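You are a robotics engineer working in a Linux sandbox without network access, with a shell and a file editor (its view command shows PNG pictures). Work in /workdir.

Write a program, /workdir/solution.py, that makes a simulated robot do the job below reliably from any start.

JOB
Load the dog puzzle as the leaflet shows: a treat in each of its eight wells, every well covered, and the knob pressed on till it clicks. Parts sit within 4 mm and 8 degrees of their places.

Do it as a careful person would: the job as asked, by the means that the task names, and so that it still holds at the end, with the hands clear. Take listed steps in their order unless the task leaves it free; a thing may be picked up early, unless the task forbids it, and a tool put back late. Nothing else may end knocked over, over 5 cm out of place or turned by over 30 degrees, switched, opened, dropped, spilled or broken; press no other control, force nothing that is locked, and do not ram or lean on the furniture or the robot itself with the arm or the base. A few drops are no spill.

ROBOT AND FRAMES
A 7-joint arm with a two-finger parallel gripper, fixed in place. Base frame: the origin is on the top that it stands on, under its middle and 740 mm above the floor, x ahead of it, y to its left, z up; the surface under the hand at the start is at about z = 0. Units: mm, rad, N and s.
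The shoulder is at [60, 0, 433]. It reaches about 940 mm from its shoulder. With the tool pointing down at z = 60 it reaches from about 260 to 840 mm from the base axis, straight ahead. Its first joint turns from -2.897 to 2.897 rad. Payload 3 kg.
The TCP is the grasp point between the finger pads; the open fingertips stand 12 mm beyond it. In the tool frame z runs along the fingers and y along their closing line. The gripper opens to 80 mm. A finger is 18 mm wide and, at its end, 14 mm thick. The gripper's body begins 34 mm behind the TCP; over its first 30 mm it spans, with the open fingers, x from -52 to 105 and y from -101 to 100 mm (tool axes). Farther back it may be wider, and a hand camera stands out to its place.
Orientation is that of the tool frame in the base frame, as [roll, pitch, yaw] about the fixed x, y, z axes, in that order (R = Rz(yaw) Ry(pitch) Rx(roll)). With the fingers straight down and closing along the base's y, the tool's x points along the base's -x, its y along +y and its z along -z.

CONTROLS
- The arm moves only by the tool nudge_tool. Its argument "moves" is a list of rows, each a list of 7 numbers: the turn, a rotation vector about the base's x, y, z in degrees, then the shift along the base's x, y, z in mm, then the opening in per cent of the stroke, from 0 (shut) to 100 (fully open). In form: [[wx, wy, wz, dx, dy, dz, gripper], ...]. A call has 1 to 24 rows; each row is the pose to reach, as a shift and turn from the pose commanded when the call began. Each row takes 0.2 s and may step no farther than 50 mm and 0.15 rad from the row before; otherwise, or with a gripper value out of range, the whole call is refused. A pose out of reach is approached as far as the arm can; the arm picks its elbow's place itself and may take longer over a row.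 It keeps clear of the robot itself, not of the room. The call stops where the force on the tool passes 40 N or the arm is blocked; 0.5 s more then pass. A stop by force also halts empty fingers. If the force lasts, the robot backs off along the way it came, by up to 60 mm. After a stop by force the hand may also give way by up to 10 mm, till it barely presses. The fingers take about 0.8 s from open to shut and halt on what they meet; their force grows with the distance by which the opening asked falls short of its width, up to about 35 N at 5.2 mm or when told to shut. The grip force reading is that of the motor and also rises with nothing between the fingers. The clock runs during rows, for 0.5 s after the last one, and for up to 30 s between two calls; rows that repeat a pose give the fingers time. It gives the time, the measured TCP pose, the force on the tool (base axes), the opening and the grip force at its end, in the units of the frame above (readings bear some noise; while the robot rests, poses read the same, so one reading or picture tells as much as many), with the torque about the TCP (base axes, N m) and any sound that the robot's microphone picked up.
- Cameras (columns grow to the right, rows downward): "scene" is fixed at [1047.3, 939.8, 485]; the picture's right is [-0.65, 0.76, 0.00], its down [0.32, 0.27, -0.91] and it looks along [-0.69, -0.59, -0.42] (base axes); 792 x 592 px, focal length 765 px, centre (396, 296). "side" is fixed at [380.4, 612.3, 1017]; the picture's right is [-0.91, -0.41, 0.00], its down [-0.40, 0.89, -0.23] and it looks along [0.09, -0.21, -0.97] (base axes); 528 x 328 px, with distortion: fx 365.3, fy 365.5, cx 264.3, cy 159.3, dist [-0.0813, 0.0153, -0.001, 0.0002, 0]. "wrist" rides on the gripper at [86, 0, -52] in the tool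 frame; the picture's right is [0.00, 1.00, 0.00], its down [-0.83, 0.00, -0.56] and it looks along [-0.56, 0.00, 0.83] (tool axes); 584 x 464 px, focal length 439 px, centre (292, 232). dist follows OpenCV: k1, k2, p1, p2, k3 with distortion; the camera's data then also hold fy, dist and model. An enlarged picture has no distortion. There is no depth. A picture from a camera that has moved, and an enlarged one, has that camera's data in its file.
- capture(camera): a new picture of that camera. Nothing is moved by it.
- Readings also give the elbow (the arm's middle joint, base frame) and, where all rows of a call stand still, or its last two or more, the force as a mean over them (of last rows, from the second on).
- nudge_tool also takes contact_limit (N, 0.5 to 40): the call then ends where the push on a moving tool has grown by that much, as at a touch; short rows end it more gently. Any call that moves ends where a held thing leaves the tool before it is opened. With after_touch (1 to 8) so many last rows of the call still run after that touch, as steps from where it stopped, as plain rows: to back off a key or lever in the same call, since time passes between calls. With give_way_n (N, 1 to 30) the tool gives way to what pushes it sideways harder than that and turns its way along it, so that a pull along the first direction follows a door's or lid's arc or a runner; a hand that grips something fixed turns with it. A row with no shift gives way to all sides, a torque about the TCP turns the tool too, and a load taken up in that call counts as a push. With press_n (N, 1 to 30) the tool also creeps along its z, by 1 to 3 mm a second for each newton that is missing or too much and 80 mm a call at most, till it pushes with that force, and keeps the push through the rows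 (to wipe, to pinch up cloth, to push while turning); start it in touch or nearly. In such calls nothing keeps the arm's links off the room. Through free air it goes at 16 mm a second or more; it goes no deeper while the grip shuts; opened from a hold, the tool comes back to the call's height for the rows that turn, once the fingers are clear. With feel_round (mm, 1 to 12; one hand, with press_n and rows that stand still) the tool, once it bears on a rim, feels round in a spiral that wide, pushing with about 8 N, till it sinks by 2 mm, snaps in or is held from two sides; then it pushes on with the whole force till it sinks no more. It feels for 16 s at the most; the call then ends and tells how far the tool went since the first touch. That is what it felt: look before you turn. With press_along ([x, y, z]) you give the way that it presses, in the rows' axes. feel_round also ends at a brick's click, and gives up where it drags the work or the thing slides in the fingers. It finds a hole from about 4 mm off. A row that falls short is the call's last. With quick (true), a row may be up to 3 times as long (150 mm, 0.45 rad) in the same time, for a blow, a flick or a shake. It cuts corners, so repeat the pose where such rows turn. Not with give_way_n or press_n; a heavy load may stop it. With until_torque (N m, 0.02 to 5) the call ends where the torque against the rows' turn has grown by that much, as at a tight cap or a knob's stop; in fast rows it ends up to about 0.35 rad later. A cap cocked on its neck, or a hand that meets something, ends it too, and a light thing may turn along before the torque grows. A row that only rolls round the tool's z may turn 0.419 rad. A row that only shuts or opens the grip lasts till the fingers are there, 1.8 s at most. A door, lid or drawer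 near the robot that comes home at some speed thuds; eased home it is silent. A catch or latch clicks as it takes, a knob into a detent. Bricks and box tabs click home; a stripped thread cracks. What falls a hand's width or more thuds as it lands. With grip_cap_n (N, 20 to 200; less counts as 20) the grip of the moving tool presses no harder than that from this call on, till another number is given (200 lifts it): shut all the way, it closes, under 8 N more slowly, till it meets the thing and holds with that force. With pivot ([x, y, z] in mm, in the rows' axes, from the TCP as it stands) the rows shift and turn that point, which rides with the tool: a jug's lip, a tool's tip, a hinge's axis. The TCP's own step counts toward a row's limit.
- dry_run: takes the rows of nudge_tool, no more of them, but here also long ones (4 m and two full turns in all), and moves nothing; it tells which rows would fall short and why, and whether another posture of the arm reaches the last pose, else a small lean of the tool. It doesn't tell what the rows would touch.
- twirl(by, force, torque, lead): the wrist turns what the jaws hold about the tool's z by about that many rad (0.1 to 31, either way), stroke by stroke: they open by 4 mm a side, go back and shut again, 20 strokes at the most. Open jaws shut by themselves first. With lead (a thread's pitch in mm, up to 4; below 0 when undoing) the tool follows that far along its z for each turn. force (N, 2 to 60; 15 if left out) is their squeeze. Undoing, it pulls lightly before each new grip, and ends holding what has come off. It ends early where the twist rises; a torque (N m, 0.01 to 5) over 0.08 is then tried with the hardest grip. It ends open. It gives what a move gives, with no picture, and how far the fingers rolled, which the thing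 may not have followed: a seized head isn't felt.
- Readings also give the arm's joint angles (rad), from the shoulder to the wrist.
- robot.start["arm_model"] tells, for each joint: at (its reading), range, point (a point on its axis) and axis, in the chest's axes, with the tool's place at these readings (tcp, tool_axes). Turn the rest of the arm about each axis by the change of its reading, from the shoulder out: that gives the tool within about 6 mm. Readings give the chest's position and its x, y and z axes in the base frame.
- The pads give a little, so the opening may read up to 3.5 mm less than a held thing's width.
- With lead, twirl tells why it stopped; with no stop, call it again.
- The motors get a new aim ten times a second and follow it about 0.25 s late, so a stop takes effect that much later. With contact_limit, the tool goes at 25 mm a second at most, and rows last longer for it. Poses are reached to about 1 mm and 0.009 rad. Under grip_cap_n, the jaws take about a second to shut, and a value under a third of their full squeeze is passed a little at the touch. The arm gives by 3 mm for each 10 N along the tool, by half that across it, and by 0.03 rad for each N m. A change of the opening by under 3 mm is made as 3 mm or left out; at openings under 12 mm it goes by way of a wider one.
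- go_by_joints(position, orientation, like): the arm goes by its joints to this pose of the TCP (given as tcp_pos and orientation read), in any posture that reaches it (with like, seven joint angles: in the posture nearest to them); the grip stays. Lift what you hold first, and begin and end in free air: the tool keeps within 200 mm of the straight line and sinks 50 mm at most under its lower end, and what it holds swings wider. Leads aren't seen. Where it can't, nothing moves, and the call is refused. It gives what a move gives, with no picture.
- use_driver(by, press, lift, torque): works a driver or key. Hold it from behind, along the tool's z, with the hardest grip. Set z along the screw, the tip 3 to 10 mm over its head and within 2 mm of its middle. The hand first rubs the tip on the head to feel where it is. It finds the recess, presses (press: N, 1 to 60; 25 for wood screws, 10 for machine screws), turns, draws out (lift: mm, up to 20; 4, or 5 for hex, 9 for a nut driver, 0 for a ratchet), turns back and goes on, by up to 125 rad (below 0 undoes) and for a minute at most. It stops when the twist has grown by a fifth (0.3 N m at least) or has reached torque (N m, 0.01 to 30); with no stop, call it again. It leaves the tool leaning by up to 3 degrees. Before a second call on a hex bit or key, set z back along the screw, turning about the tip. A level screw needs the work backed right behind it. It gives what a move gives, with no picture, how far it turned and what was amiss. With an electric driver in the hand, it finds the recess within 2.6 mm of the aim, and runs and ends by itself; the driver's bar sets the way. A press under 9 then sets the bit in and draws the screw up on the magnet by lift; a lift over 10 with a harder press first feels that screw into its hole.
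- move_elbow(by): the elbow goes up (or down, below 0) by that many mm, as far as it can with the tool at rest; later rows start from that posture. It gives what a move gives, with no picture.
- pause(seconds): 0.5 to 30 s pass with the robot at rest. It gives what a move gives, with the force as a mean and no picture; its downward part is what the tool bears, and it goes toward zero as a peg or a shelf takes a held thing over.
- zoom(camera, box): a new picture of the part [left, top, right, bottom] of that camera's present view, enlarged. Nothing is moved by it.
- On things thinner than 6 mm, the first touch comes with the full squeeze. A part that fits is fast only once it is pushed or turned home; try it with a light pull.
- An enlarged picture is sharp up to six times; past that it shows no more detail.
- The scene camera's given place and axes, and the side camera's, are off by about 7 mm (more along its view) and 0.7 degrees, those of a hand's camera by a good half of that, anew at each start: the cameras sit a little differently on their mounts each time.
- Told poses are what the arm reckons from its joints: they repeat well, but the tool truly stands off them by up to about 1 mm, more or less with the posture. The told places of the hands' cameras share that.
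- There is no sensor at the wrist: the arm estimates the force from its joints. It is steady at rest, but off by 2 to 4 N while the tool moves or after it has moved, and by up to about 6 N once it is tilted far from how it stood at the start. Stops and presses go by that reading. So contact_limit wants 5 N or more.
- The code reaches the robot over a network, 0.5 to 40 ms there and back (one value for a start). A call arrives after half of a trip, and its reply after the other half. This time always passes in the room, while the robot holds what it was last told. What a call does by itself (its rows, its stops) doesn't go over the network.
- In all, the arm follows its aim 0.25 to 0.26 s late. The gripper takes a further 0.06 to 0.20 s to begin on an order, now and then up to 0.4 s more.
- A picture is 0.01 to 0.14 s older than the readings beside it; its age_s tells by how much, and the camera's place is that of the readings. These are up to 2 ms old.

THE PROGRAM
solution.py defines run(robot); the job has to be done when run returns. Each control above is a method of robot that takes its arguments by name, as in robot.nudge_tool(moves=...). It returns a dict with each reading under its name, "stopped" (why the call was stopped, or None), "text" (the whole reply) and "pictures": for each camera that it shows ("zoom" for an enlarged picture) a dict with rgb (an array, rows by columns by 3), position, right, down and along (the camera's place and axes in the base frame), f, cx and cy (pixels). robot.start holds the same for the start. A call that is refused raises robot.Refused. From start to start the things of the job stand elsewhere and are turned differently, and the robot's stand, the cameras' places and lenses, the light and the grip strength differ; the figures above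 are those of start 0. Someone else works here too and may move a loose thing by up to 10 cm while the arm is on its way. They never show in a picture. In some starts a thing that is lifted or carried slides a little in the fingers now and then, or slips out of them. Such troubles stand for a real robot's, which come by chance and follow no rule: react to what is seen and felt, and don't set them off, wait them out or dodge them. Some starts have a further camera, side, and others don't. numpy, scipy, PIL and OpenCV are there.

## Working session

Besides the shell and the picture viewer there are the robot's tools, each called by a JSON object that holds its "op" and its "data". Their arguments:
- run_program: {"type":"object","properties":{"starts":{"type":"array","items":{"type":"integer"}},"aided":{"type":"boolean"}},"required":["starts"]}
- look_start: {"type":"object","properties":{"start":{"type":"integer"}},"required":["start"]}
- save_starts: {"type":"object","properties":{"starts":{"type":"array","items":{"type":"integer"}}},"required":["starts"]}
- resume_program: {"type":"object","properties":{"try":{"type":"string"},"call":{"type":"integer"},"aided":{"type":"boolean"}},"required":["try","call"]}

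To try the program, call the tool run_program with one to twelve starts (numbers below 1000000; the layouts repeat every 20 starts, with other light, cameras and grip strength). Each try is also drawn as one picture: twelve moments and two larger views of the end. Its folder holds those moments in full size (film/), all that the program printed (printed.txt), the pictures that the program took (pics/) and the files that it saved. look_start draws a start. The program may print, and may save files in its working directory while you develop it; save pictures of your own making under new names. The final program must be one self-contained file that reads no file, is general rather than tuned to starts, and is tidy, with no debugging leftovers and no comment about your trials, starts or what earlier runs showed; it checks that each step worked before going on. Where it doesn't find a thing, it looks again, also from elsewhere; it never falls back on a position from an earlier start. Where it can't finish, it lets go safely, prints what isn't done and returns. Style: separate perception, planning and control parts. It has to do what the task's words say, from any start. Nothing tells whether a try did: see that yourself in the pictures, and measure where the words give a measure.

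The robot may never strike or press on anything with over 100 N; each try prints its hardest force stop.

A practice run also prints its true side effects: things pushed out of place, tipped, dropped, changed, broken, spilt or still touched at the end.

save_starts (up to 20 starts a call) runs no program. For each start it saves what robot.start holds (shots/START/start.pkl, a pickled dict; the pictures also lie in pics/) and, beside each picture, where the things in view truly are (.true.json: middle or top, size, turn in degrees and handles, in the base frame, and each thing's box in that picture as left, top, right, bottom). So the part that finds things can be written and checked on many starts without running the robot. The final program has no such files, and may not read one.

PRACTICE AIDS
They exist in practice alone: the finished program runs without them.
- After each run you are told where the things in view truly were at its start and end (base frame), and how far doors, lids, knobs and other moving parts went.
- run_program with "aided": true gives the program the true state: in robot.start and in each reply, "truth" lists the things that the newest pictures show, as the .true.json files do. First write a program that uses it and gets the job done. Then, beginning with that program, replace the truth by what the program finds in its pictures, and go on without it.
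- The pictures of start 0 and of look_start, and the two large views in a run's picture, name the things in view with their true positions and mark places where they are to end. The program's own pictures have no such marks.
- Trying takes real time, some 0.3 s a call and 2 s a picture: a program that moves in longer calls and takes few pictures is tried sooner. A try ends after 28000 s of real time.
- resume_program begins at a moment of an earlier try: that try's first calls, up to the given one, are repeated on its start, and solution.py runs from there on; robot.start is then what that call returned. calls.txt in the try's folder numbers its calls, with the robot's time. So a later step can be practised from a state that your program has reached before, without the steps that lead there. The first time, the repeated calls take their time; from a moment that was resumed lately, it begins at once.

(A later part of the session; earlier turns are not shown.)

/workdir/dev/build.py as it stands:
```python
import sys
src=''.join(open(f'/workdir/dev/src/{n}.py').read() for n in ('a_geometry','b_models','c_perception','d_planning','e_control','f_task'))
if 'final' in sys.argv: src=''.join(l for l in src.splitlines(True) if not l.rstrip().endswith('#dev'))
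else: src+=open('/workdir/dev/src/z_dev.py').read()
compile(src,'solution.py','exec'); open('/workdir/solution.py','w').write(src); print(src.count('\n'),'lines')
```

```bash
cd /workdir && cat dev/src/d_planning.py dev/src/e_control.py
```

```text
# ======================================================================================
# Planning
# ======================================================================================

FINGERS_DOWN = turn("y", 180)   # at roll 0, with the camera on the robot's side of the hand
PITCHES = (0, 10, -10, 20, -20, -26, 28, 35, 42, 48)
LOOK_HEIGHT = 80.0              # over a grasp or a place, for the first look at it
RELEASE_GAP = 5.0               # by which each finger opens to let go


def posture(tool):
    """A tool pose as azimuth, radius and height about the shoulder, then roll and lean."""
    offset = tool[:3, 3] - SHOULDER
    azimuth = np.degrees(np.arctan2(offset[1], offset[0]))
    rotation = (turn("z", -azimuth) @ tool)[:3, :3]
    lean = unit(np.cross(-UP, rotation[:, 2])) * np.arccos(np.clip(-rotation[2, 2], -1, 1))
    level = Rotation.from_rotvec(-lean).as_matrix() @ rotation
    roll = (np.degrees(np.arctan2(-level[1, 0], -level[0, 0])) + 135) % 360 - 135
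    return np.array([azimuth, np.hypot(*offset[:2]), tool[2, 3], roll, *np.degrees(lean[:2])])


def tool_at(values):
    azimuth, radius, height, roll, *lean = values
    return (shift(*SHOULDER[:2]) @ turn("z", azimuth) @ shift(radius, 0, height)
            @ twist([0, 0, 0, *np.radians(lean), 0]) @ turn("z", roll) @ FINGERS_DOWN)


def outward(tool):
    return unit((tool[:3, 3] - SHOULDER) * (1, 1, 0))


def wrist(tool):
    axis, away = tool[:3, 2], outward(tool)
    return tool[:3, 3] - WRIST_TO_TCP * axis - WRIST_OFFSET * unit(away - (away @ axis) * axis)


def stretch(tool):
    return float(np.linalg.norm(wrist(tool) - SHOULDER))


def within_reach(tool):
    """The pose, shifted away from the robot or toward it where the arm could not reach it."""
    arm, away = wrist(tool) - SHOULDER, outward(tool)
    wanted = np.clip(np.linalg.norm(arm), LEAST_STRETCH + 3, MOST_STRETCH)
    out = arm @ away
    return shift(*away * (np.sqrt(max(wanted ** 2 - arm @ arm + out ** 2, 0)) - out)) @ tool


def above(tool, height):
    return within_reach(shift(z=height) @ tool)


def strain(tool):
    """How awkward a pose is for the arm; infinite if it or the way up from it is out of reach."""
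    _, _, _, roll, sideways, forward = posture(tool)
    near, far = stretch(shift(z=25) @ tool), stretch(tool)
    lean = np.hypot(sideways, forward)
    if not (LEAST_ROLL < roll < MOST_ROLL and near > LEAST_STRETCH and far < MOST_STRETCH
            and lean < 52):
        return np.inf
    return (lean / 8 + abs(sideways) / 12 + 3 * ramp(abs(roll - 45), 110, 150)
            + 6 * ramp(far, MOST_STRETCH - 25, MOST_STRETCH)
            + 3 * ramp(near, LEAST_STRETCH + 40, LEAST_STRETCH))


def swing(first, second):
    """The cost of turning the hand from one pose to the other."""
    return float(np.linalg.norm((posture(first) - posture(second))[3:])) / 90


def surface_points(boxes, spacing):
    points = []
    for box in boxes:
        axes = [np.linspace(*ends, int(np.ptp(ends) / spacing) + 2) for ends in box]
        grid = corners(*axes)
        points.append(grid[((grid == grid.min(axis=0)) | (grid == grid.max(axis=0))).any(axis=1)])
    return np.vstack(points)


BODY_POINTS = surface_points(HAND_BODY[:5], 12)
FLANGE_POINTS = surface_points(HAND_BODY[5:], 22)
WRIST_POINTS = WRIST_RADIUS * np.vstack([lathe([(1, 0), (0.7, -0.7)], 12), -UP])


@functools.cache
def finger_points(opening):
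    return surface_points(finger_boxes(opening), 4)


class Room:
    """Tells how the hand fits among the things on the table, around a part that it takes."""

    def __init__(self, scene, part=None):
        self.scene = scene
        bare = scene.relief(without=part)
        self.clutter = scene.clutter.widened(4)
        self.close, self.wide = (bare.joined(self.clutter).widened(margin) for margin in (2, 6))
        self.part = Relief(bare.centre).adding(part.solids if part else [])
        self.far = self.wide.joined(self.clutter.widened(12)).joined(self.part)

    def body_depth(self, tool):
        """By how much the hand's body and the wrist are too low."""
        body = apply(tool, BODY_POINTS)
        upper = np.vstack([apply(tool, FLANGE_POINTS), wrist(tool) + WRIST_POINTS])
        return max(self.wide.depth(body) + 4, self.clutter.depth(body) + 8,
                   self.far.depth(upper) + 12)

    def finger_depth(self, tool, opening, relief=None):
        return (relief or self.close).depth(apply(tool, finger_points(opening))) + 2

    def crowding(self, tool, opening):
        """A cost for fingers and body that come near other things."""
        body = apply(tool, BODY_POINTS)
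        return (3 * (self.finger_depth(tool, opening, self.wide) > 0.5)
                + 2 * ramp(self.far.depth(body), -15, 0))

    def route(self, start, goal, opening, held=None):
        """Legs up, across and down, with the crossing as low as the things on the way allow."""
        first, last = posture(start), posture(goal)
        change = abs(last - first)
        count = int(max(np.radians(change[0]) * max(first[1], last[1]), change[1],
                        3 * change[3:].max()) / 20) + 1
        values = np.linspace(first, last, count + 1)
        points = np.vstack([finger_points(opening), BODY_POINTS, FLANGE_POINTS]
                           + ([] if held is None else held.solids))
        slant = np.linspace(first[2], last[2], count + 1)
        for cruise in np.arange(min(first[2], last[2]), 500, 6.0):
            values[:, 2] = np.maximum(slant, cruise)
            across = [within_reach(tool_at(row)) for row in values]
            if all(self.far.depth(np.vstack([apply(tool, points), wrist(tool) + WRIST_POINTS])) < -14
                   for tool in across):
                break
        return [rising(start, across[0]), across, rising(goal, across[-1])[::-1] + [goal]]


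def rising(low, high):
    """Poses from low up to high: straight up for as long as that is within reach."""
    rise = high[2, 3] - low[2, 3]
    return [above(low, height) for height in np.linspace(0, rise, int(rise / 25) + 2)[1:]]


@dataclass
class Grasp:
    tool: np.ndarray
    width: float
    opening: float
    cost: float

    @property
    def release_opening(self):
        return self.width + 2 * RELEASE_GAP


def grip_poses(part):
    """Yields tool poses on the part's grips, each with its grip and a cost."""
    lying = tilt(part.frame) > 50
    frames = [part.frame]
    if lying and part.shape is TREAT:
        frames.append(part.frame @ shift(z=TREAT.height) @ turn("x", 180))
    for frame, grip in itertools.product(frames, part.shape.grips):
        if grip.headings:
            closings = [(angle + skew, abs(skew) / 2) for angle in grip.headings
                        for skew in (0, -18, 18)]
        elif lying:
            level = heading(inverse(frame) @ pose(np.outer(np.cross(UP, frame[:3, 2]), (1, 0, 0))))
            closings = [(level, 0), (level + 180, 0)]
        else:
            closings = [(angle - heading(frame), 0) for angle in range(0, 360, 15)]
        pitches = [sign * (tilt(frame) + p) for sign in (1, -1) for p in range(-48, 11, 4)]
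        for (angle, cost), pitch, aside in itertools.product(
                closings, pitches if lying else PITCHES, {0, grip.play, -grip.play}):
            height = grip.floor + TIP_LENGTH - PAD_MIDDLE + 1.5 * abs(np.sin(np.radians(2 * pitch)))
            tool = (frame @ turn("z", angle - 90) @ shift(aside, 0, height) @ FINGERS_DOWN
                    @ turn("y", pitch) @ shift(z=-PAD_MIDDLE))
            yield tool, grip, grip.cost + cost + abs(aside) / 2


def grasps(room, part, tool_now):
    """The grasps on a part that the hand has room for, cheapest first."""
    found = []
    for tool, grip, cost in grip_poses(part):
        cost += strain(tool)
        if np.isinf(cost):
            continue
        for gap in (9, 5):
            opening = grip.width + 2 * gap
            rise = max(0, room.finger_depth(tool, opening), room.finger_depth(tool, grip.width))
            raised = shift(z=rise) @ tool
            spare = grip.spare + 2 * (tilt(part.frame) > 50)
            if (rise <= spare and room.body_depth(raised) <= 0
                    and room.part.depth(apply(raised, BODY_POINTS)) < -2):
                cost += rise / 3 + (9 - gap) / 2 + room.crowding(raised, opening)
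                found.append(Grasp(raised, grip.width, opening, cost + swing(tool_now, tool)))
                break
    return sorted(found, key=lambda grasp: grasp.cost)


def squeezed(part, tool):
    """The part in the tool's frame, once the fingers have centred it and squared it up."""
    frame = inverse(tool) @ part.frame
    if part.shape.grips[0].headings:
        closing = heading(inverse(frame) @ turn("z", 90))
        frame = frame @ turn("z", (closing + 45) % 90 - 45)
    grip_point = frame[:3, 3] + frame[:3, 2] * (frame[:3, 2] @ (PAD_MIDDLE * UP - frame[:3, 3]))
    return Thing(part.shape, shift(y=-grip_point[1]) @ frame)


def yaws_alike(shape, step=15):
    return np.arange(0, 360, shape.symmetry or step)


def way_into(room, place, held, opening, tool_now):
    """The cheapest tool pose that puts a held part into its place, as cost, tool and yaw."""
    best = (np.inf, None, None)
    for yaw in yaws_alike(place.shape):
        seat = room.scene.puzzle.frame @ shift(*place.position) @ shift(x=-place.slide)
        tool = seat @ turn("z", yaw) @ inverse(held)
        cost = strain(tool) + swing(tool_now, tool)
        if cost >= best[0]:
            continue
        stops = [tool, place.frame(room.scene.puzzle) @ turn("z", yaw) @ inverse(held)]
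        rise = max(max(room.finger_depth(stop, opening) - 0.7, room.body_depth(stop))
                   for stop in stops[:1 + bool(place.slide)])
        if place.shape is TREAT:
            tool, cost = shift(z=rise) @ tool, cost + (rise - WELL_DEPTH + 5) / 2
        elif rise > 0 or np.isinf(strain(stops[1])):
            continue
        cost += room.crowding(tool, opening) / 2
        if cost < best[0] and rise < WELL_DEPTH + TRACK_HEIGHT + 5:
            best = (cost, tool, yaw)
    return best


def free_spots(room, shape, count=5):
    """Points of the mat that lie well clear of everything and in easy reach."""
    points = room.close.grid(room.scene.mat.middle, 300, 5)
    clear = 5 * ndimage.distance_transform_edt(points[..., 2] == MAT_TOP) - shape.radius
    radius = np.linalg.norm((points - SHOULDER)[..., :2], axis=-1)
    merit = np.minimum(clear, 70) - 0.4 * np.maximum(abs(radius - 520) - 110, 0)
    merit[clear < 8] = -np.inf
    spots = []
    while len(spots) < count and np.isfinite(merit.max()):
        spots.append(points[np.unravel_index(merit.argmax(), merit.shape)])
        merit[np.linalg.norm(points - spots[-1], axis=-1) < 50] = -np.inf
    return spots


def way_down(room, spots, held, opening, tool_now):
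    """The cheapest tool pose that stands a held part on the mat, as cost and tool.

    A part that the hand can't turn quite upright is let go tilted, to rock onto its underside.
    """
    best = (np.inf, None)
    closing = inverse(held.frame)[:3, 1]
    for lean in (0, 8, -8, 16, -16, 24, -24, 31, -31):
        tipped = twist([0, 0, 0, *np.radians(lean) * closing])
        for (rank, spot), yaw in itertools.product(enumerate(spots), range(0, 360, 20)):
            if abs(lean) / 3 + rank / 2 >= best[0]:
                break
            tool = resting(held.shape, turn("z", yaw) @ tipped, spot).frame @ inverse(held.frame)
            if -tool[2, 2] < 0.6:
                break
            cost = abs(lean) / 3 + rank / 2 + strain(tool) + swing(tool_now, tool)
            if cost < best[0] and max(room.finger_depth(tool, opening), room.body_depth(tool)) <= 0:
                best = min(best, (cost + room.crowding(tool, opening), tool), key=lambda b: b[0])
    return best


@dataclass
class Plan:
    """A grasp with the pose for letting go: at the place, or on the mat for a better grasp."""
    grasp: Grasp
    release: np.ndarray
    staged: bool
    cost: float


def plans(room, part, place, tool_now):
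    """Yields plans that bring a part nearer to its place, roughly the cheapest first."""
    waiting, spots = [], None
    for grasp in grasps(room, part, tool_now):
        waiting.sort(key=lambda plan: plan.cost)
        while waiting and waiting[0].cost <= grasp.cost + 3:
            yield waiting.pop(0)
        held = inverse(grasp.tool) @ part.frame
        cost, release, _ = way_into(room, place, held, grasp.release_opening, grasp.tool)
        if release is not None:
            waiting.append(Plan(grasp, release, False, grasp.cost + cost))
        if cost > 12:
            spots = free_spots(room, part.shape) if spots is None else spots
            cost, release = way_down(room, spots, Thing(part.shape, held), grasp.release_opening,
                                     grasp.tool)
            if release is not None:
                waiting.append(Plan(grasp, release, True, grasp.cost + cost + 8))
    yield from sorted(waiting, key=lambda plan: plan.cost)


def looking(eye, target, right):
    """The tool pose that puts the wrist camera at eye, aimed at target."""
    along = unit(target - eye)
    right = unit(right - (right @ along) * along)
    return pose(np.column_stack([right, np.cross(along, right), along]), eye) @ inverse(CAMERA_MOUNT)


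def overview_poses(target, offsets=(0,)):
    """High poses that look down on a point, side by side at these offsets."""
    away = outward(shift(*target))
    radius = np.clip(np.linalg.norm((target - SHOULDER)[:2]), 260, 560)
    eye, right = SHOULDER * (1, 1, 0) + radius * away + 580 * UP, np.cross(UP, away)
    return [shift(*offset * right) @ looking(eye, target, right) for offset in offsets]


def survey_targets(mat, half_x, half_y):
    return apply(mat.frame, prism(rectangle(half_x, half_y), 0, 0)[::2])


def puzzle_poses(puzzle):
    """Poses that show the whole puzzle from opposite sides."""
    azimuth = posture(puzzle.frame)[0]
    tools = [turn("z", azimuth + roll) @ FINGERS_DOWN @ turn("y", 10) for roll in (-70, 110)]
    return [within_reach(shift(*puzzle.middle - apply(tool @ CAMERA_MOUNT, (0, 0, 380))) @ tool)
            for tool in tools]


# ======================================================================================
# Control
# ======================================================================================

class Mishap(Exception):
    """A step went otherwise than planned, so the table needs a fresh look."""


class Arm:
    """Moves the tool through poses. Rows count from the commanded pose, which is kept here."""
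    ROWS, ROW_TURN = 20, 0.13

    def __init__(self, robot):
        self.robot = robot
        self.reading = robot.start
        self.aim = self.tool
        self.opening = FULL_OPENING
        self.camera = Camera()
        self.held = None        # the part in the fingers, in the tool's frame
        self.room_to_open = FULL_OPENING
        self.heard = ""

    @property
    def tool(self):
        rotation = Rotation.from_euler("xyz", self.reading["orientation"]).as_matrix()
        return pose(rotation, self.reading["tcp_pos"])

    @property
    def width(self):
        return self.reading["gripper_width"]

    def rows(self, poses):
        return [[*map(float, np.degrees(rotation_between(self.aim, target))),
                 *map(float, (target - self.aim)[:3, 3]), 100 * self.opening / FULL_OPENING]
                for target in poses]

    def can_follow(self, *paths):
        picks = [path[pick] for path in paths
                 for pick in np.unique(np.linspace(0, len(path) - 1, 8).round().astype(int))]
        reply = self.robot.dry_run(moves=self.rows(picks))
        note("dry", reply["text"][:150]) if "would fall short" in reply else None  #dev
        return "would fall short" not in reply

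    def send(self, poses, **options):
        """One call of rows; returns why it was stopped, if it was."""
        self.reading = self.robot.nudge_tool(moves=self.rows(poses), **options)
        self.heard += str(self.reading.get("heard", ""))
        stopped = self.reading["stopped"]
        note_move(self, poses[-1], options)  #dev
        if not stopped:
            self.aim = poses[-1]
        elif "on the row's line" in stopped:
            way = unit((poses[-1] - self.aim)[:3, 3])
            self.aim = shift(*way * (way @ (self.tool - self.aim)[:3, 3])) @ self.aim
        else:
            self.aim = self.tool
        if self.held is not None and self.width < 6:
            name, self.held = self.held.shape.name, None
            raise Mishap(f"the {name} slipped out")
        return stopped

    def follow(self, path, step=40.0, **options):
        """Goes through these poses in short rows; returns why it was stopped, if it was."""
        poses = []
        for start, end in zip([self.aim, *path], path):
            count = max(distance(start, end) / step,
                        np.linalg.norm(rotation_between(start, end)) / self.ROW_TURN)
            poses += [between(start, end, share)
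                      for share in np.linspace(0, 1, int(np.ceil(count - 0.01)) + 1)[1:]]
        for first in range(0, len(poses), self.ROWS):
            rows = poses[first:first + self.ROWS]
            stopped = self.send(rows + rows[-1:], **options)
            if stopped:
                return stopped
        return None

    def move(self, path, step=40.0):
        """Goes through free air."""
        stopped = self.follow(path, step)
        if stopped or distance(self.tool, self.aim) > 4:
            self.aim = self.tool
            raise Mishap(f"the arm did not get through ({stopped})")
        self.aim = between(self.aim, self.tool, 0.15)

    def feel(self, goal, step=2.5, limit=7.0):
        """Goes gently toward a pose; True if it met something on the way."""
        return bool(self.follow([goal], step, contact_limit=limit))

    def grip(self, opening, force=200):
        self.opening = opening
        self.send([self.aim] * 3, grip_cap_n=force)

    def release(self, opening):
        self.held = None
        self.grip(opening)

    def raise_elbow(self):
        """Keeps the forearm up and away from the table."""
        sideways = np.cross(UP, outward(self.tool)) @ (self.reading["elbow"] - SHOULDER)
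        if abs(sideways) > 130:
            self.reading = self.robot.move_elbow(by=100)
            note("elbow", sideways, self.reading["joint angles"], self.reading["stopped"])  #dev

    def look(self):
        """A wrist picture with the fingers masked."""
        picture = self.robot.capture(camera="wrist")["pictures"]["wrist"]
        view = View(picture, self.camera, self.tool, self.width)
        note_view(view, picture, self)  #dev
        return view.behind(view.fingers)
```

```bash
cd /workdir && cat dev/src/f_task.py dev/src/z_dev.py
```

```text
# ======================================================================================
# The job
# ======================================================================================

class GiveUp(Exception):
    """The job can't be finished."""


class Job:
    TRIES = 8                   # for each place

    def __init__(self, robot):
        self.robot = robot
        self.arm = Arm(robot)
        self.scene = None
        self.calibrated = False
        self.clicked = False

    # ---- Getting about and looking ----

    def go(self, goal, room=None):
        arm = self.arm
        way = (goal - arm.aim)[:3, 3]
        if np.hypot(*way[:2]) < 6 and np.linalg.norm(rotation_between(arm.aim, goal)) < 0.07:
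            arm.move([goal], 25)
            return
        up, across, down = (room or Room(self.scene)).route(arm.aim, goal, arm.opening, arm.held)
        arm.move(up, 25)
        arm.move(across)
        arm.raise_elbow()
        arm.move(down, 25)

    def look_from(self, tools):
        views, room = [], Room(self.scene)
        for tool in tools:
            self.go(tool, room)
            view = self.arm.look()
            views.append(self.past_held(view))
        return views

    def past_held(self, view):
        held = self.arm.held
        solids = Thing(held.shape, view.tool @ held.frame).solids if held else []
        return view.behind(view.fingers + solids)

    def find_table(self):
        """Finds the mat roughly, in the fixed camera's picture or else by looking round."""
        camera = Camera()
        views = [View(self.robot.start["pictures"]["scene"], camera)]
        balance_colours(camera, views)
        ahead = SHOULDER * (1, 1, 0) + (350, 0, 0)
        mat = find_mat(views, ahead, 900)
        if mat is None or np.ptp(mat.shape.vertices[:, 1]) < 250:
            self.scene = Scene(Thing(Shape("mat", [np.zeros((1, 3))], MAT_COLOUR), shift(*ahead)))
            views = self.look_from([overview_poses(tool_at((azimuth, 500, 0, 0, 0, 0))[:3, 3])[0]
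                                    for azimuth in range(90, -91, -30)])
            balance_colours(self.arm.camera, views)
            mat = find_mat(views, ahead, 900)
        if mat is None:
            raise GiveUp("the mat was not found")
        self.scene = Scene(mat)

    def survey(self, widely=False):
        """Looks over the whole table and finds everything anew."""
        arm, scene = self.arm, self.scene
        arm.opening = 66
        targets = list(survey_targets(scene.mat, 170, 140))
        if widely:
            targets += list(survey_targets(scene.mat, 330, 250)[::-1])
        pairs = [self.look_from(overview_poses(target, (-35, 35))) for target in targets]
        views = [view for pair in pairs for view in pair]
        if not self.calibrated:
            balance_colours(arm.camera, views)
        scene.loose = []
        if not scene.locate_puzzle(views, PUZZLE_SEEN if self.calibrated else 0.3):
            raise Mishap("the puzzle was not found")
        close = self.look_from(puzzle_poses(scene.puzzle))
        if not self.calibrated:
            scene.puzzle = calibrate(arm.camera, scene.puzzle, views + close)
            note("calibrated", scene.puzzle, None, arm.camera.correction[:3, 3].round(1))  #dev
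            self.calibrated = True
        elif not scene.follow_puzzle(close):
            raise Mishap("the puzzle has moved")
        scene.mat = find_mat(views, scene.mat.middle, 500) or scene.mat
        views = [aligned(view.behind(view.fingers), scene.puzzle) for view in views + close]
        scene.check_places(views[-2:])
        scene.find_loose(views)
        scene.clutter = find_clutter(pairs, scene.relief())
        note_scene(scene)  #dev

    # ---- Taking a part ----

    def plan(self, parts, place):
        """The part that is easiest to bring to a place, with its room and its plan."""
        arm, options = self.arm, []
        for part in parts:
            room = Room(self.scene, part)
            ways = plans(room, part, place, arm.aim)
            first = next(ways, None)
            if first:
                options.append((first.cost, part, room, itertools.chain([first], ways)))
                if first.cost < 5:
                    break
        for _, part, room, ways in sorted(options, key=lambda option: option[0]):
            for plan in itertools.islice(ways, 40):
                tool = plan.grasp.tool
                there = room.route(arm.aim, tool, plan.grasp.opening)
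                onward = room.route(tool, plan.release, plan.grasp.width)
                if arm.can_follow(there[1] + there[2][-1:], onward[1] + onward[2][-1:]):
                    note("plan", place.name, part.middle.round(), "cost %.1f/%.1f" % (plan.grasp.cost, plan.cost), "staged" * plan.staged, posture(tool).round(), posture(plan.release).round(), plan.grasp.opening)  #dev
                    return part, room, plan
        raise Mishap(f"no way was found to take a {place.shape.name}")

    def take(self, place):
        """Looks closely at a part for this place and grasps it; returns the plan."""
        arm, scene = self.arm, self.scene
        parts = sorted(scene.spare_parts(place.shape),
                       key=lambda part: (not in_track(part, scene.puzzle), -part.score))
        if not parts:
            raise Mishap(f"no {place.shape.name} was found")
        part, room, plan = self.plan(parts[:1] if in_track(parts[0], scene.puzzle) else parts, place)
        views = []
        for height in (LOOK_HEIGHT, 24):
            arm.opening = plan.grasp.opening
            self.go(above(plan.grasp.tool, height), room)
            views.append(arm.look())
            part = scene.refit_loose(part, views)
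            if part is None:
                raise Mishap(f"the {place.shape.name} has moved")
            part, room, plan = self.plan([part], place)
        grasp = plan.grasp
        arm.opening = grasp.opening
        self.go(above(grasp.tool, 24), room)
        arm.grip(grasp.opening)
        if arm.feel(grasp.tool, step=4, limit=8):
            raise Mishap("the fingers met something")
        arm.grip(0, force=20 if place.shape is TREAT else 200)
        if not -4 < arm.width - grasp.width < 2.5:
            arm.release(grasp.opening)
            raise Mishap(f"the {place.shape.name} was missed")
        scene.loose.remove(part)
        arm.held = squeezed(part, arm.tool)
        arm.room_to_open = grasp.release_opening
        return plan

    # ---- Putting it down ----

    def check_hold(self):
        """Looks at the part in the fingers; returns the picture with that part masked."""
        view = self.arm.look()
        seen = refit_held(self.arm.held, view)
        if seen.score > 0.4:
            self.arm.held = seen
        return self.past_held(view)

    def let_go(self):
        arm = self.arm
        arm.release(arm.room_to_open)
        arm.move(rising(arm.aim, shift(z=LOOK_HEIGHT) @ arm.aim), 25)

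    def set_down(self):
        """Stands the held part on a free spot of the mat."""
        arm, room = self.arm, Room(self.scene)
        spots = free_spots(room, arm.held.shape)
        for height in (40, 10):
            _, tool = way_down(room, spots, arm.held, arm.room_to_open, arm.aim)
            if tool is None:
                raise Mishap("there is no room to put a part down")
            self.go(above(tool, height), room)
            self.check_hold()
        tool = way_down(room, spots, arm.held, arm.room_to_open, arm.aim)[1] if tool is None else tool
        self.go(above(tool, 8), room)
        arm.feel(shift(z=0.3) @ tool)
        part = Thing(arm.held.shape, arm.tool @ arm.held.frame)
        self.let_go()
        upright = turn("z", heading(part.frame))
        part = resting(part.shape, upright, np.append(part.middle[:2], MAT_TOP))
        self.scene.loose.append(part)
        part = self.scene.refit_loose(part, [arm.look()])
        if part is None:
            raise Mishap("a part did not stay where it was put")
        part.score = 2.0

    def aim_at(self, place):
        """The tool pose that has the held part lowered into its place."""
        arm = self.arm
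        _, tool, _ = way_into(Room(self.scene), place, arm.held.frame, arm.room_to_open, arm.aim)
        if tool is None:
            raise Mishap(f"the {place.name} can't be put in as it is held")
        return tool

    def line_up(self, place):
        """Brings the held part over its place and looks at both."""
        scene = self.scene
        for _ in range(2):
            self.go(above(self.aim_at(place), 60))
            view = self.check_hold()
            if scene.follow_puzzle([view]):
                return view
            if not scene.locate_puzzle(self.look_from(puzzle_poses(scene.puzzle))):
                break
        raise Mishap("the puzzle has moved")

    def insert(self, place):
        """Lowers the held part into its place, trying a little aside where it catches."""
        arm, shape = self.arm, place.shape
        high_view = self.line_up(place)
        enough = {TREAT: 6, SLIDER: 1.6, KNOB: 4.5}.get(shape, shape.entry - 4)
        for aside in ((0, 0), (0, 0), (1.3, 0), (-1.3, 0), (0, 1.3), (0, -1.3)):
            self.go(above(self.aim_at(place), shape.entry + 6))
            self.scene.follow_puzzle([high_view, self.check_hold()])
            tool = shift(*aside) @ self.aim_at(place)
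            self.go(above(tool, shape.entry + 5))
            arm.feel(shift(z=0 if shape is TREAT else -2.5) @ tool)
            note("gap", (arm.tool - tool)[:3, 3].round(1))  #dev
            if arm.tool[2, 3] - tool[2, 3] < enough:
                return
            arm.move([shift(z=shape.entry + 6) @ tool], 10)
            high_view = self.line_up(place)
        raise Mishap(f"the {place.name} would not go in")

    def slide(self, place):
        """Draws the held slider along the track, a hair past its stop."""
        arm, puzzle = self.arm, self.scene.puzzle
        local = inverse(puzzle.frame) @ arm.tool @ arm.held.frame
        way = place.position[0] + 0.6 * np.sign(place.slide) - local[0, 3]
        start = pose(arm.aim[:3, :3], arm.tool[:3, 3] + 0.6 * UP)
        arm.move([start])
        arm.feel(shift(*way * puzzle.frame[:3, 0]) @ start, step=4, limit=10)

    def press_home(self, most_force, most_travel):
        """Pushes down in small steps until the knob clicks."""
        arm = self.arm
        arm.heard, start = "", arm.aim
        resting_force = arm.reading["force"][2]
        for depth in np.arange(1.5, most_travel, 1.5):
            stopped = arm.send([shift(z=-depth) @ start] * 3)
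            self.clicked = self.clicked or any(word in arm.heard for word in ("snap", "click"))
            if stopped or self.clicked or arm.reading["force"][2] - resting_force > most_force:
                break
        arm.follow([shift(z=arm.tool[2, 3] - arm.aim[2, 3]) @ arm.aim], 5)

    def press_with_tips(self, place):
        """Presses the knob, which sits on its pin, with the shut fingers."""
        arm = self.arm
        top = apply(place.frame(self.scene.puzzle), (0, 0, KNOB.height + TIP_LENGTH))
        tool = tool_at((*posture(shift(*top))[:3], 45, 0, 0))
        self.go(above(tool, 30))
        arm.grip(0)
        arm.feel(shift(z=-2) @ tool)
        self.press_home(45, 26)
        arm.move(rising(arm.aim, shift(z=LOOK_HEIGHT) @ arm.aim), 25)

    def fill(self, place):
        """One go at a place. It may only bring the part into a better position."""
        arm, scene = self.arm, self.scene
        plan = self.take(place)
        if in_track(Thing(arm.held.shape, arm.tool @ arm.held.frame), scene.puzzle):
            self.slide(place)
        elif plan.staged:
            self.set_down()
            return
        else:
            self.insert(place)
            if place.slide:
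                self.slide(place)
            if place.shape is KNOB:
                self.press_home(28, 17)
        part = Thing(arm.held.shape, arm.tool @ arm.held.frame)
        self.let_go()
        view = arm.look()
        covered = view.behind(view.blockers + ([] if place.shape is TREAT else part.solids))
        if not (scene.follow_puzzle([covered]) and scene.is_filled(place, [view])):
            if place.shape is not TREAT:
                scene.loose.append(part)
            raise Mishap(f"the {place.name} does not sit right")
        scene.filled.add(place)

    # ---- The whole ----

    def recover(self, widely):
        """Gets the hand free and clear, then surveys the table."""
        arm = self.arm
        arm.follow(rising(arm.aim, shift(z=30) @ arm.aim), 10) if arm.held is None else self.set_down()
        self.survey(widely)

    def to_do(self):
        return [place for place in PLACES
                if place not in self.scene.filled or place.shape is KNOB and not self.clicked]

    def load(self):
        self.find_table()
        tries, mishaps, fresh = dict.fromkeys(PLACES, 0), 0, False
        while self.to_do():
            place = self.to_do()[0]
            tries[place] += 1
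            if tries[place] > self.TRIES:
                raise GiveUp(f"the {place.name} failed too often")
            try:
                if not fresh:
                    self.recover(widely=mishaps > 1)
                    fresh = True
                    if not self.to_do():
                        break
                    place = self.to_do()[0]
                if place in self.scene.filled:
                    self.press_with_tips(place)
                else:
                    self.fill(place)
                mishaps = 0
                if not self.to_do():
                    views = self.look_from(puzzle_poses(self.scene.puzzle))
                    self.scene.follow_puzzle(views)
                    self.scene.check_places(views)
                    fresh = False
            except Mishap as mishap:
                print(f"Looking again: {mishap}.")
                note("MISHAP", mishap)  #dev
                mishaps, fresh = mishaps + 1, False

    def retire(self):
        """Leaves the hand empty and clear of the table."""
        arm = self.arm
        try:
            if arm.held is not None:
                self.set_down()
        except Mishap:
            if arm.held is not None:
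                arm.feel(shift(z=-arm.aim[2, 3]) @ arm.aim, step=4)
                arm.release(arm.room_to_open)
        arm.follow(rising(arm.aim, shift(z=max(200 - arm.aim[2, 3], 0)) @ arm.aim), 25)


def run(robot):
    job = Job(robot)
    try:
        job.load()
    except (GiveUp, robot.Refused) as problem:
        print(f"Stopping: {problem}.")
    job.retire()
    undone = job.to_do() if job.scene else PLACES
    print("Not done: " + ", ".join(place.name for place in undone) if undone
          else "The puzzle is loaded.")


import pickle, time, traceback
_LOG = open("log.txt", "w"); _SHOTS = []; _STATE = {"truth": None, "t0": time.time(), "clock": 0}
np.set_printoptions(suppress=True, linewidth=200)
def _fmt(a, b):
    s = f"{a.shape.name} {a.middle.round(1)} h{heading(a.frame):.1f} t{tilt(a.frame):.1f} sc {a.score:.2f}"
    if b is not None:
        s += f" d{(a.middle - b.middle).round(1)} r{np.degrees(rotation_between(b.frame, a.frame)).round(1)}"
    return s
def note(*a):
    a = list(a)
    if len(a) > 2 and isinstance(a[1], Thing):
        if _SHOTS: _SHOTS[-1]["fits"].append((a[0], a[1].shape.name, a[1].frame))
        a[1:3] = [_fmt(a[1], a[2])]
    print(*a, file=_LOG, flush=True)
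def note_move(arm, want, options):
    r = arm.reading; _STATE["clock"] = r["clock"]
    st = (r["stopped"] or "")[:110]
    print(f"  mv t{r['clock']:.0f} {want[:3,3].round(1)} e{(arm.tool-want)[:3,3].round(1)} {np.degrees(np.linalg.norm(rotation_between(want,arm.tool))):.1f} F{r['force']} w{r['gripper_width']} q{np.round(r['joint angles'],1)}", options or "", r.get("heard", ""), st and "STOP " + st, file=_LOG, flush=True)
def note_view(view, picture, arm):
    p = dict(picture); p["rgb"] = cv2.imencode(".png", picture["rgb"])[1]
    _SHOTS.append(dict(pic=p, tool=view.tool, w=view.opening, camera=arm.camera.__dict__, fits=[], held=arm.held and (arm.held.shape.name, arm.held.frame)))
    print(f" view {len(_SHOTS)-1} (real {time.time()-_STATE['t0']:.0f})", file=_LOG, flush=True)
def note_scene(scene):
    n = _STATE["scenes"] = _STATE.get("scenes", 0) + 1
    h = np.maximum(scene.relief().heights, scene.clutter.heights)
    cv2.imwrite(f"scene{n}.png", cv2.applyColorMap((np.sqrt(np.clip(h/260, 0, 1))*255).astype(np.uint8), cv2.COLORMAP_TURBO)[::-1])
    pickle.dump(dict(mat=(scene.mat.shape.solids, scene.mat.frame), puzzle=scene.puzzle.frame, clutter=(scene.clutter.centre, scene.clutter.heights[::5, ::5]), loose=[(p.shape.name, p.frame) for p in scene.loose], filled=[p.name for p in scene.filled]), open(f"scene{n}.pkl", "wb"))
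    note("filled", sorted(p.name for p in scene.filled))
_run = run
def run(robot):
    try:
        _run(robot)
    except Exception:
        note(traceback.format_exc()); raise
    finally:
        pickle.dump(_SHOTS, open("log.pkl", "wb"))
```

View /workdir/start0/pics/000_scene.png

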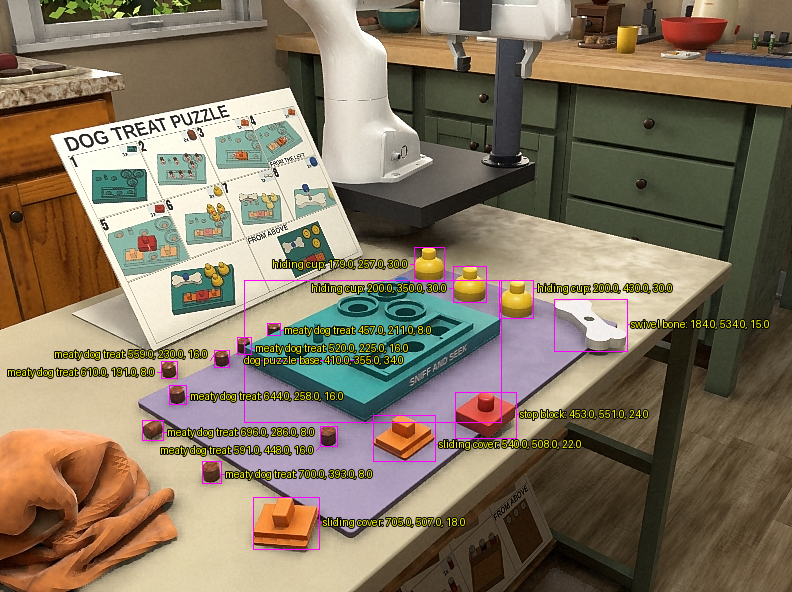

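```bash
cd /workdir && python3 - <<'E'
p='dev/src/d_planning.py'; s=open(p).read()
s=s.replace("for cruise in np.arange(min(first[2], last[2]), 500, 6.0):","for cruise in np.append(np.arange(min(first[2], last[2]), 500, 6.0), 500):")
open(p,'w').write(s)
E
python3 dev/build.py
```

```text
1752 lines
```

{"op": "run_program", "data": {"starts": [22]}}

```text
start 22: the program ran to its end; ended at 471 s after 375 calls; force stops 0; side effects: none; picture: runs/011_start22/film.png
truly, at the start (base frame, mm): dog puzzle base middle [460.0, 305.0, 34.0], turned -180.0 degrees; meaty dog treat middle [692.0, 143.0, 8.0], turned -167.0 degrees; meaty dog treat middle [539.0, 436.0, 16.0], turned -54.0 degrees; meaty dog treat middle [636.0, 392.0, 16.0], turned -67.0 degrees; meaty dog treat middle [686.0, 436.0, 16.0], turned -55.0 degrees; meaty dog treat middle [655.0, 274.0, 16.0], turned -78.0 degrees; meaty dog treat middle [763.0, 285.0, 8.0], turned -102.0 degrees; meaty dog treat middle [626.0, 210.0, 16.0], turned 163.0 degrees; meaty dog treat middle [650.0, 428.0, 16.0], turned -1.0 degrees; sliding cover middle [776.0, 449.0, 14.0], turned -180.0 degrees; sliding cover middle [590.0, 458.0, 22.0], turned -180.0 degrees; stop block middle [511.0, 516.0, 23.0], turned 46.0 degrees; hiding cup middle [250.0, 220.0, 30.0], turned -180.0 degrees; hiding cup middle [250.0, 300.0, 30.0], turned -180.0 degrees; hiding cup middle [250.0, 380.0, 30.0], turned -180.0 degrees; swivel bone middle [278.0, 477.0, 15.0], turned 24.0 degrees
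truly, at the end (base frame, mm): dog puzzle base middle [460.0, 305.0, 34.0], turned -180.0 degrees; meaty dog treat middle [560.0, 265.0, 22.0], turned 164.0 degrees; meaty dog treat middle [393.0, 296.0, 22.0], turned -49.0 degrees; meaty dog treat middle [513.0, 364.0, 22.0], turned -68.0 degrees; meaty dog treat middle [423.0, 240.0, 22.0], turned -54.0 degrees; meaty dog treat middle [459.0, 364.0, 22.0], turned -55.0 degrees; meaty dog treat middle [361.0, 238.0, 22.0], turned -96.0 degrees; meaty dog treat middle [406.0, 365.0, 22.0], turned -161.0 degrees; meaty dog treat middle [486.0, 265.0, 22.0], turned -6.0 degrees; sliding cover middle [407.0, 366.0, 48.0], turned 180.0 degrees; sliding cover middle [513.0, 366.0, 48.0], turned -180.0 degrees; stop block middle [460.0, 365.0, 50.0], turned 0.0 degrees; hiding cup middle [424.0, 239.0, 56.0], turned 166.0 degrees; hiding cup middle [362.0, 239.0, 56.0], turned 163.0 degrees; hiding cup middle [394.0, 297.0, 56.0], turned 161.0 degrees; swivel bone middle [524.0, 265.0, 41.0], turned 0.0 degrees
The puzzle is loaded.
```

View /workdir/runs/011_start22/film.png

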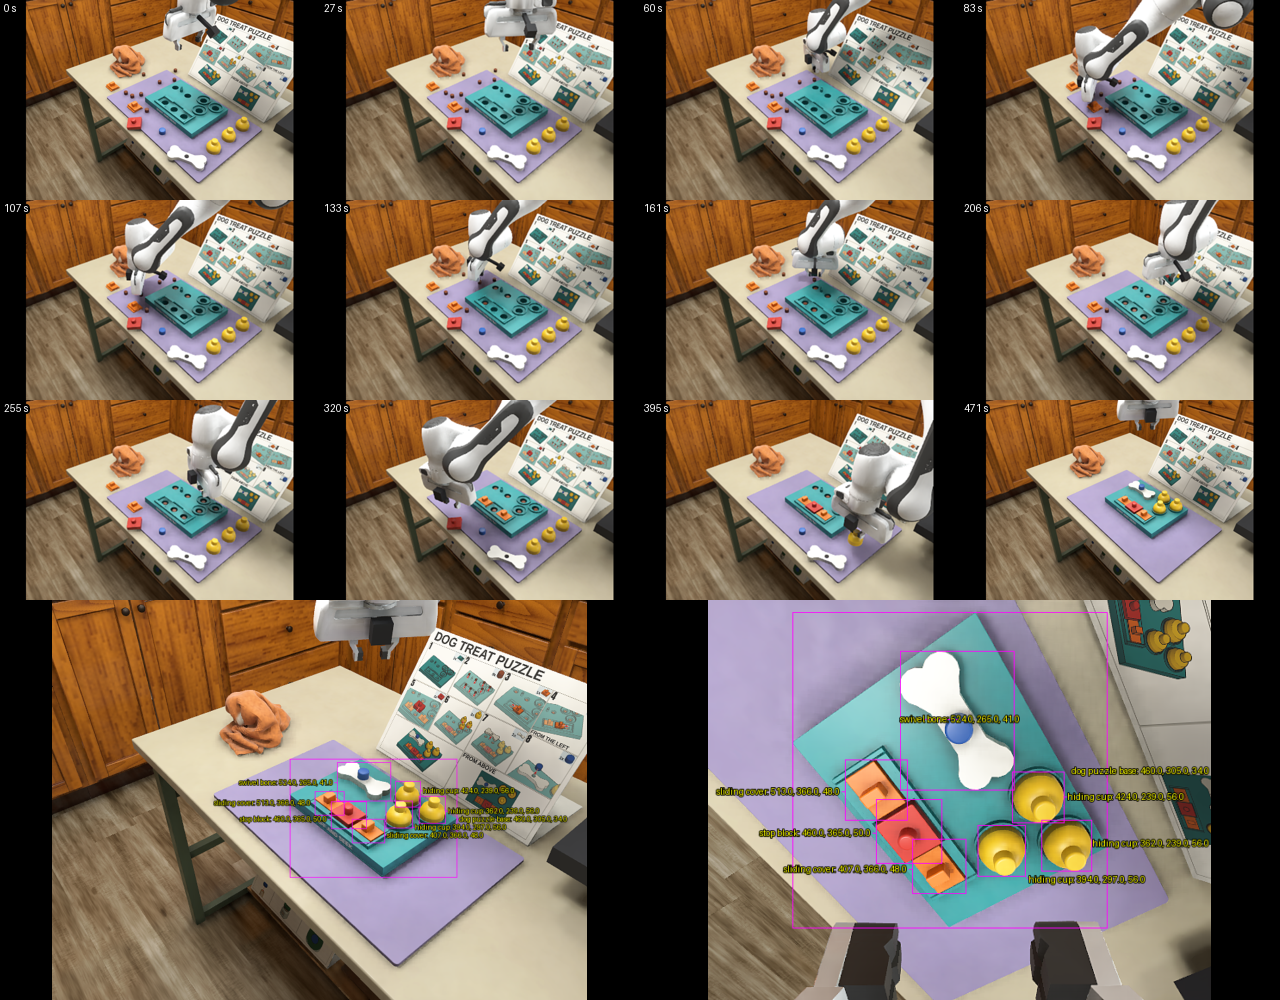

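```bash
cd /workdir && ls runs/011_start22 | head -20; grep -v "^  mv" runs/011_start22/log.txt | cut -c1-190 | head -120
```

```text
calls.txt
film
film.png
log.pkl
log.txt
pics
printed.txt
scene1.pkl
scene1.png
solution.py
 view 0 (real 4)
 view 1 (real 6)
 view 2 (real 8)
 view 3 (real 10)
 view 4 (real 14)
 view 5 (real 16)
 view 6 (real 19)
 view 7 (real 21)
located puzzle [455.2 304.2  37.4] h-179.8 t0.0 sc 0.61
 view 8 (real 28)
 view 9 (real 34)
calibrated puzzle [459.2 304.9  34. ] h-180.0 t0.0 sc 0.98 [-1.3  1.   5.8]
well 0.0 0.0
well 0.0 0.0
well 0.0 0.0
well 0.0 0.0
well 0.0 0.0
well 0.0 0.0
well 0.0 0.0
well 0.0 0.0
seated left slider slider [501.6 364.1  51.4] h-179.9 t0.1 sc 0.05 d[-10.9  -0.9   0.4] r[-0.  -0.1  0.1]
seated right slider slider [416.9 363.9  51.4] h-179.9 t0.1 sc 0.05 d[10.9 -1.   0.4] r[-0.1 -0.   0.1]
seated stop block stop block [459.2 362.7  53.5] h-179.9 t0.1 sc 0.05 d[-0.  -2.2 -0.8] r[-0.1  0.1  0.1]
seated cup 1 cup [423.6 240.1  57.8] h-180.0 t0.2 sc 0.06 d[ 0.3  1.2 -0.5] r[0.1 0.1 0. ]
seated cup 2 cup [362.8 241.   57.3] h-180.0 t0.1 sc 0.05 d[ 0.5  2.1 -1. ] r[0.1 0.  0. ]
seated cup 3 cup [392.9 298.3  57.7] h180.0 t0.3 sc 0.06 d[ 0.1  1.4 -0.6] r[ 0.2  0.1 -0. ]
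seated bone bone [522.7 264.7  40.9] h180.0 t0.2 sc 0.00 d[-0.6 -0.3 -0.1] r[-0.   0.2 -0. ]
seated knob knob [520.6 265.3  57.4] h180.0 t0.1 sc 0.02 d[-2.7  0.4 -0.1] r[ 0.   0.  -0.1]
found cup [250. 220.  31.] t1 0.93; [250. 300.  31.] t2 0.91; [250. 380.  31.] t2 0.90; [499.  74.  26.] t6 0.14;
found stop block [510. 516.  23.] t14 0.91;
found slider [775. 448.  13.] t1 0.95; [589. 458.  22.] t1 0.92; [840. 360.   7.] t9 0.49;
found bone [277. 477.  15.] t0 0.79; [213. 485.  15.] t1 0.27;
found knob [414. 462.  16.] t3 0.92; [210. -20.   8.] t2 0.20;
found treat [762. 284.   8.] t1 0.93; [691. 143.   8.] t2 0.93; [685. 436.  16.] t1 0.90; [649. 428.  16.] t3 0.88; [655. 274.  15.] t6 0.86; [626. 210.  16.] t5 0.85; [635. 392.  16.] t3 0.
filled []
plan treat 1 [691. 143.   8.] cost 0.6/3.1  [ 13. 647.  17.  62.   0.  -0.] [ 28. 566.  47. 107.   0.   0.] 34.6
 view 10 (real 58)
part treat [691.2 143.4   8.4] h-0.1 t1.1 sc 0.88 d[0.3 0.8 0.4] r[-1.1  0.3 -0.5] [0.88, 0.88, 0.51, 0.74, 0.76, 0.4]
plan treat 1 [691. 143.   8.] cost 0.0/2.5  [ 13. 647.  18.  62.   0.  -0.] [ 28. 566.  47.  17.   0.   0.] 34.6
 view 11 (real 60)
part treat [691.3 143.4   8.5] h-0.6 t0.5 sc 0.91 d[ 0.  -0.   0.1] r[-0.5  0.1 -0.4] [0.91, 0.91, 0.53, 0.76, 0.79, 0.4]
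plan treat 1 [691. 143.   8.] cost 0.0/2.5  [ 13. 647.  18.  62.   0.  -0.] [ 28. 566.  47.  18.   0.   0.] 34.6
 view 12 (real 71)
held treat [-1.4  0.2 11. ] h-104.5 t179.0 sc 0.81 d[-1.6  0.2  1.2] r[-0.  -0.8  0. ]
puzzle puzzle [459.8 305.5  34.1] h180.0 t0.0 sc 0.88 d[0.5 0.5 0.1] r[-0.   0.  -0.1]
 view 13 (real 73)
held treat [-1.5  0.  10.9] h-104.5 t177.6 sc 0.77 d[-0.  -0.2 -0.1] r[ 0.  -1.4 -0. ]
puzzle puzzle [459.8 305.4  34.3] h180.0 t0.1 sc 0.90 d[-0.  -0.1  0.2] r[-0.  0.  0.]
gap [-0.2 -0.1 -0.1]
 view 14 (real 80)
puzzle puzzle [459.8 305.6  34.3] h179.9 t0.1 sc 0.90 d[-0.   0.2  0. ] r[-0.  0. -0.]
well 0.6 0.0
plan treat 2 [649. 428.  16.] cost 0.1/2.1  [ 36. 728.  26.   9.   0.  -0.] [ 32. 503.  48.  10.  -0.   0.] 34.6
 view 15 (real 84)
part treat [649.7 428.7  16. ] h7.3 t0.7 sc 0.87 d[ 0.5  0.7 -0.3] r[-0.2  0.7  4.4] [0.87, 0.87, 0.61, 0.75, 0.59, 0.48]
plan treat 2 [650. 429.  16.] cost 0.0/2.1  [ 36. 729.  26.   9.   0.  -0.] [ 32. 503.  48.   6.  -0.   0.] 34.6
 view 16 (real 86)
part treat [649.6 428.4  16.6] h5.5 t0.6 sc 0.90 d[-0.1 -0.3  0.5] r[-0.2 -0.6 -1.7] [0.9, 0.91, 0.56, 0.79, 0.77, 0.53]
plan treat 2 [650. 428.  17.] cost 0.0/2.0  [ 36. 729.  26.   9.   0.  -0.] [ 32. 503.  48.   7.  -0.   0.] 34.6
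 view 17 (real 98)
held treat [-0.7  0.1  9.9] h-140.5 t179.3 sc 0.85 d[-1.4  0.1  0.8] r[ 0.  -0.7  0. ]
puzzle puzzle [459.7 305.5  34.3] h180.0 t0.1 sc 0.90 d[-0.1 -0.1 -0. ] r[0. 0. 0.]
 view 18 (real 101)
held treat [-0.3 -0.1  9.8] h-140.5 t178.2 sc 0.80 d[ 0.4 -0.2 -0.1] r[ 0.  -1.1 -0. ]
puzzle puzzle [459.8 305.3  34.4] h-179.9 t0.2 sc 0.90 d[ 0.1 -0.2  0.1] r[0.  0.1 0.1]
gap [-0.   0.1 -0.1]
 view 19 (real 107)
puzzle puzzle [459.8 305.4  34.3] h-180.0 t0.2 sc 0.89 d[ 0.   0.1 -0.1] r[ 0.   0.  -0.1]
well 0.6 0.0
plan treat 3 [635. 392.  16.] cost 0.0/7.0  [ 34. 696.  26.  11.   0.  -0.] [ 39. 582.  57.   5.   0.   0.] 34.6
 view 20 (real 120)
part treat [635.7 392.8  15.9] h-1.4 t0.8 sc 0.71 d[ 0.4  0.9 -0.1] r[-0.1  0.8 -2.8] [0.71, 0.68, 0.52, 0.63, 0.51, 0.44]
plan treat 3 [636. 393.  16.] cost 0.0/7.0  [ 34. 697.  25.  11.   0.  -0.] [ 39. 582.  57.   7.   0.   0.] 34.6
 view 21 (real 123)
part treat [635.6 392.6  16.4] h-6.3 t1.0 sc 0.77 d[-0.1 -0.2  0.5] r[ 1.   0.  -4.9] [0.77, 0.77, 0.54, 0.71, 0.55, 0.45]
plan treat 3 [636. 393.  16.] cost 0.0/6.9  [ 34. 697.  26.  11.   0.  -0.] [ 39. 582.  57.  12.   0.   0.] 34.6
 view 22 (real 136)
held treat [ 0.6  0.2 10.1] h-128.6 t178.2 sc 0.74 d[0.6 0.2 0.3] r[-0.1 -1.8  0. ]
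puzzle puzzle [459.5 305.6  34.4] h-180.0 t0.1 sc 0.95 d[-0.3  0.2  0.1] r[ 0. -0.  0.]
 view 23 (real 138)
held treat [-0.   0.3 10.5] h-128.5 t176.9 sc 0.77 d[-0.6  0.1  0.4] r[-0.  -1.3 -0. ]
puzzle puzzle [459.6 305.6  34.4] h-179.9 t0.1 sc 0.90 d[ 0.1 -0.  -0. ] r[ 0.  -0.   0.1]
gap [-0.  -0.1 -0.2]
 view 24 (real 145)
puzzle puzzle [459.8 305.4  34.4] h-180.0 t0.2 sc 0.96 d[ 0.2 -0.1 -0. ] r[ 0.   0.  -0.1]
well 0.6 0.0
plan treat 4 [655. 274.  15.] cost 0.1/6.9  [ 25. 655.  25.   5.   0.  -0.] [ 42. 542.  57.   9.   0.   0.] 34.6
 view 25 (real 153)
part treat [655.2 274.8  15.4] h-6.7 t1.7 sc 0.82 d[0.5 1.3 0.3] r[-0.1  1.7 -0.6] [0.82, 0.8, 0.73, 0.72, 0.37, 0.43]
plan treat 4 [655. 275.  15.] cost 0.0/6.9  [ 25. 656.  25.   5.   0.  -0.] [ 42. 542.  58.   9.   0.   0.] 34.6
 view 26 (real 156)
part treat [654.6 274.3  16.7] h-7.7 t1.6 sc 0.86 d[-0.6 -0.5  1.4] r[ 1.1 -1.1 -1. ] [0.86, 0.87, 0.73, 0.72, 0.36, 0.46]
plan treat 4 [655. 274.  17.] cost 0.0/6.9  [ 25. 655.  26.   5.   0.  -0.] [ 42. 542.  58.  10.   0.   0.] 34.6
 view 27 (real 169)
held treat [-0.8 -0.1 10.3] h-142.5 t179.3 sc 0.83 d[-1.3 -0.1  1.2] r[ 0.  -0.6 -0. ]
puzzle puzzle [459.7 305.1  34. ] h-180.0 t0.2 sc 0.96 d[-0.1 -0.3 -0.4] r[-0.  0. -0.]
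 view 28 (real 172)
held treat [-0.9 -0.2 10. ] h-142.4 t178.5 sc 0.80 d[-0.1 -0.  -0.3] r[ 0.  -0.8  0. ]
puzzle puzzle [459.7 305.3  34.1] h180.0 t0.2 sc 0.86 d[0.  0.1 0.1] r[-0.1  0.  -0. ]
gap [-0.1 -0.3 -0. ]
 view 29 (real 178)
puzzle puzzle [459.7 305.5  34.1] h-180.0 t0.2 sc 0.96 d[-0.   0.2 -0. ] r[ 0.  -0.   0.1]
well 0.58 0.0
plan treat 5 [626. 210.  16.] cost 0.9/7.7  [ 20. 603.  25. -65.  -0.  -0.] [ 46. 504.  57. -60.   0.   0.] 34.6
 view 30 (real 188)
part treat [625.9 210.   15.3] h-3.6 t2.0 sc 0.52 d[ 0.3  0.3 -0.4] r[-1.3 -1.5 -1.8] [0.52, 0.53, 0.39, 0.45, 0.3, 0.48]
plan treat 5 [626. 210.  15.] cost 0.0/6.9  [ 20. 604.  25. -65.  -0.  -0.] [ 46. 504.  57. -58.   0.   0.] 34.6
 view 31 (real 191)
part treat [625.6 210.4  16.6] h-5.1 t6.4 sc 0.61 d[-0.3  0.5  1.3] r[-4.1 -4.9 -1.7] [0.61, 0.6, 0.43, 0.35, 0.46, 0.56]
plan treat 5 [626. 210.  17.] cost 0.0/6.9  [ 20. 603.  26. -65.  -0.  -0.] [ 46. 504.  57. -56.   0.   0.] 34.6
 view 32 (real 203)
held treat [-1.9 -0.2 10.5] h140.2 t179.2 sc 0.83 d[-1.7 -0.2  1.3] r[-0.  -0.9  0. ]
puzzle puzzle [459.8 305.   33.9] h-180.0 t0.2 sc 0.95 d[ 0.1 -0.5 -0.3] r[ 0. -0.  0.]
 view 33 (real 205)
held treat [-1.5  0.1  9.9] h140.2 t178.2 sc 0.79 d[ 0.5  0.2 -0.7] r[-0. -1.  0.]
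puzzle puzzle [459.9 305.1  33.9] h-180.0 t0.2 sc 0.94 d[0.1 0.1 0. ] r[ 0.1 -0.  -0. ]
gap [ 0.1  0.3 -0.2]
 view 34 (real 211)
puzzle puzzle [459.7 305.   34. ] h-180.0 t0.2 sc 0.96 d[-0.2 -0.   0.1] r[ 0. -0.  0.]
well 0.57 0.0
```

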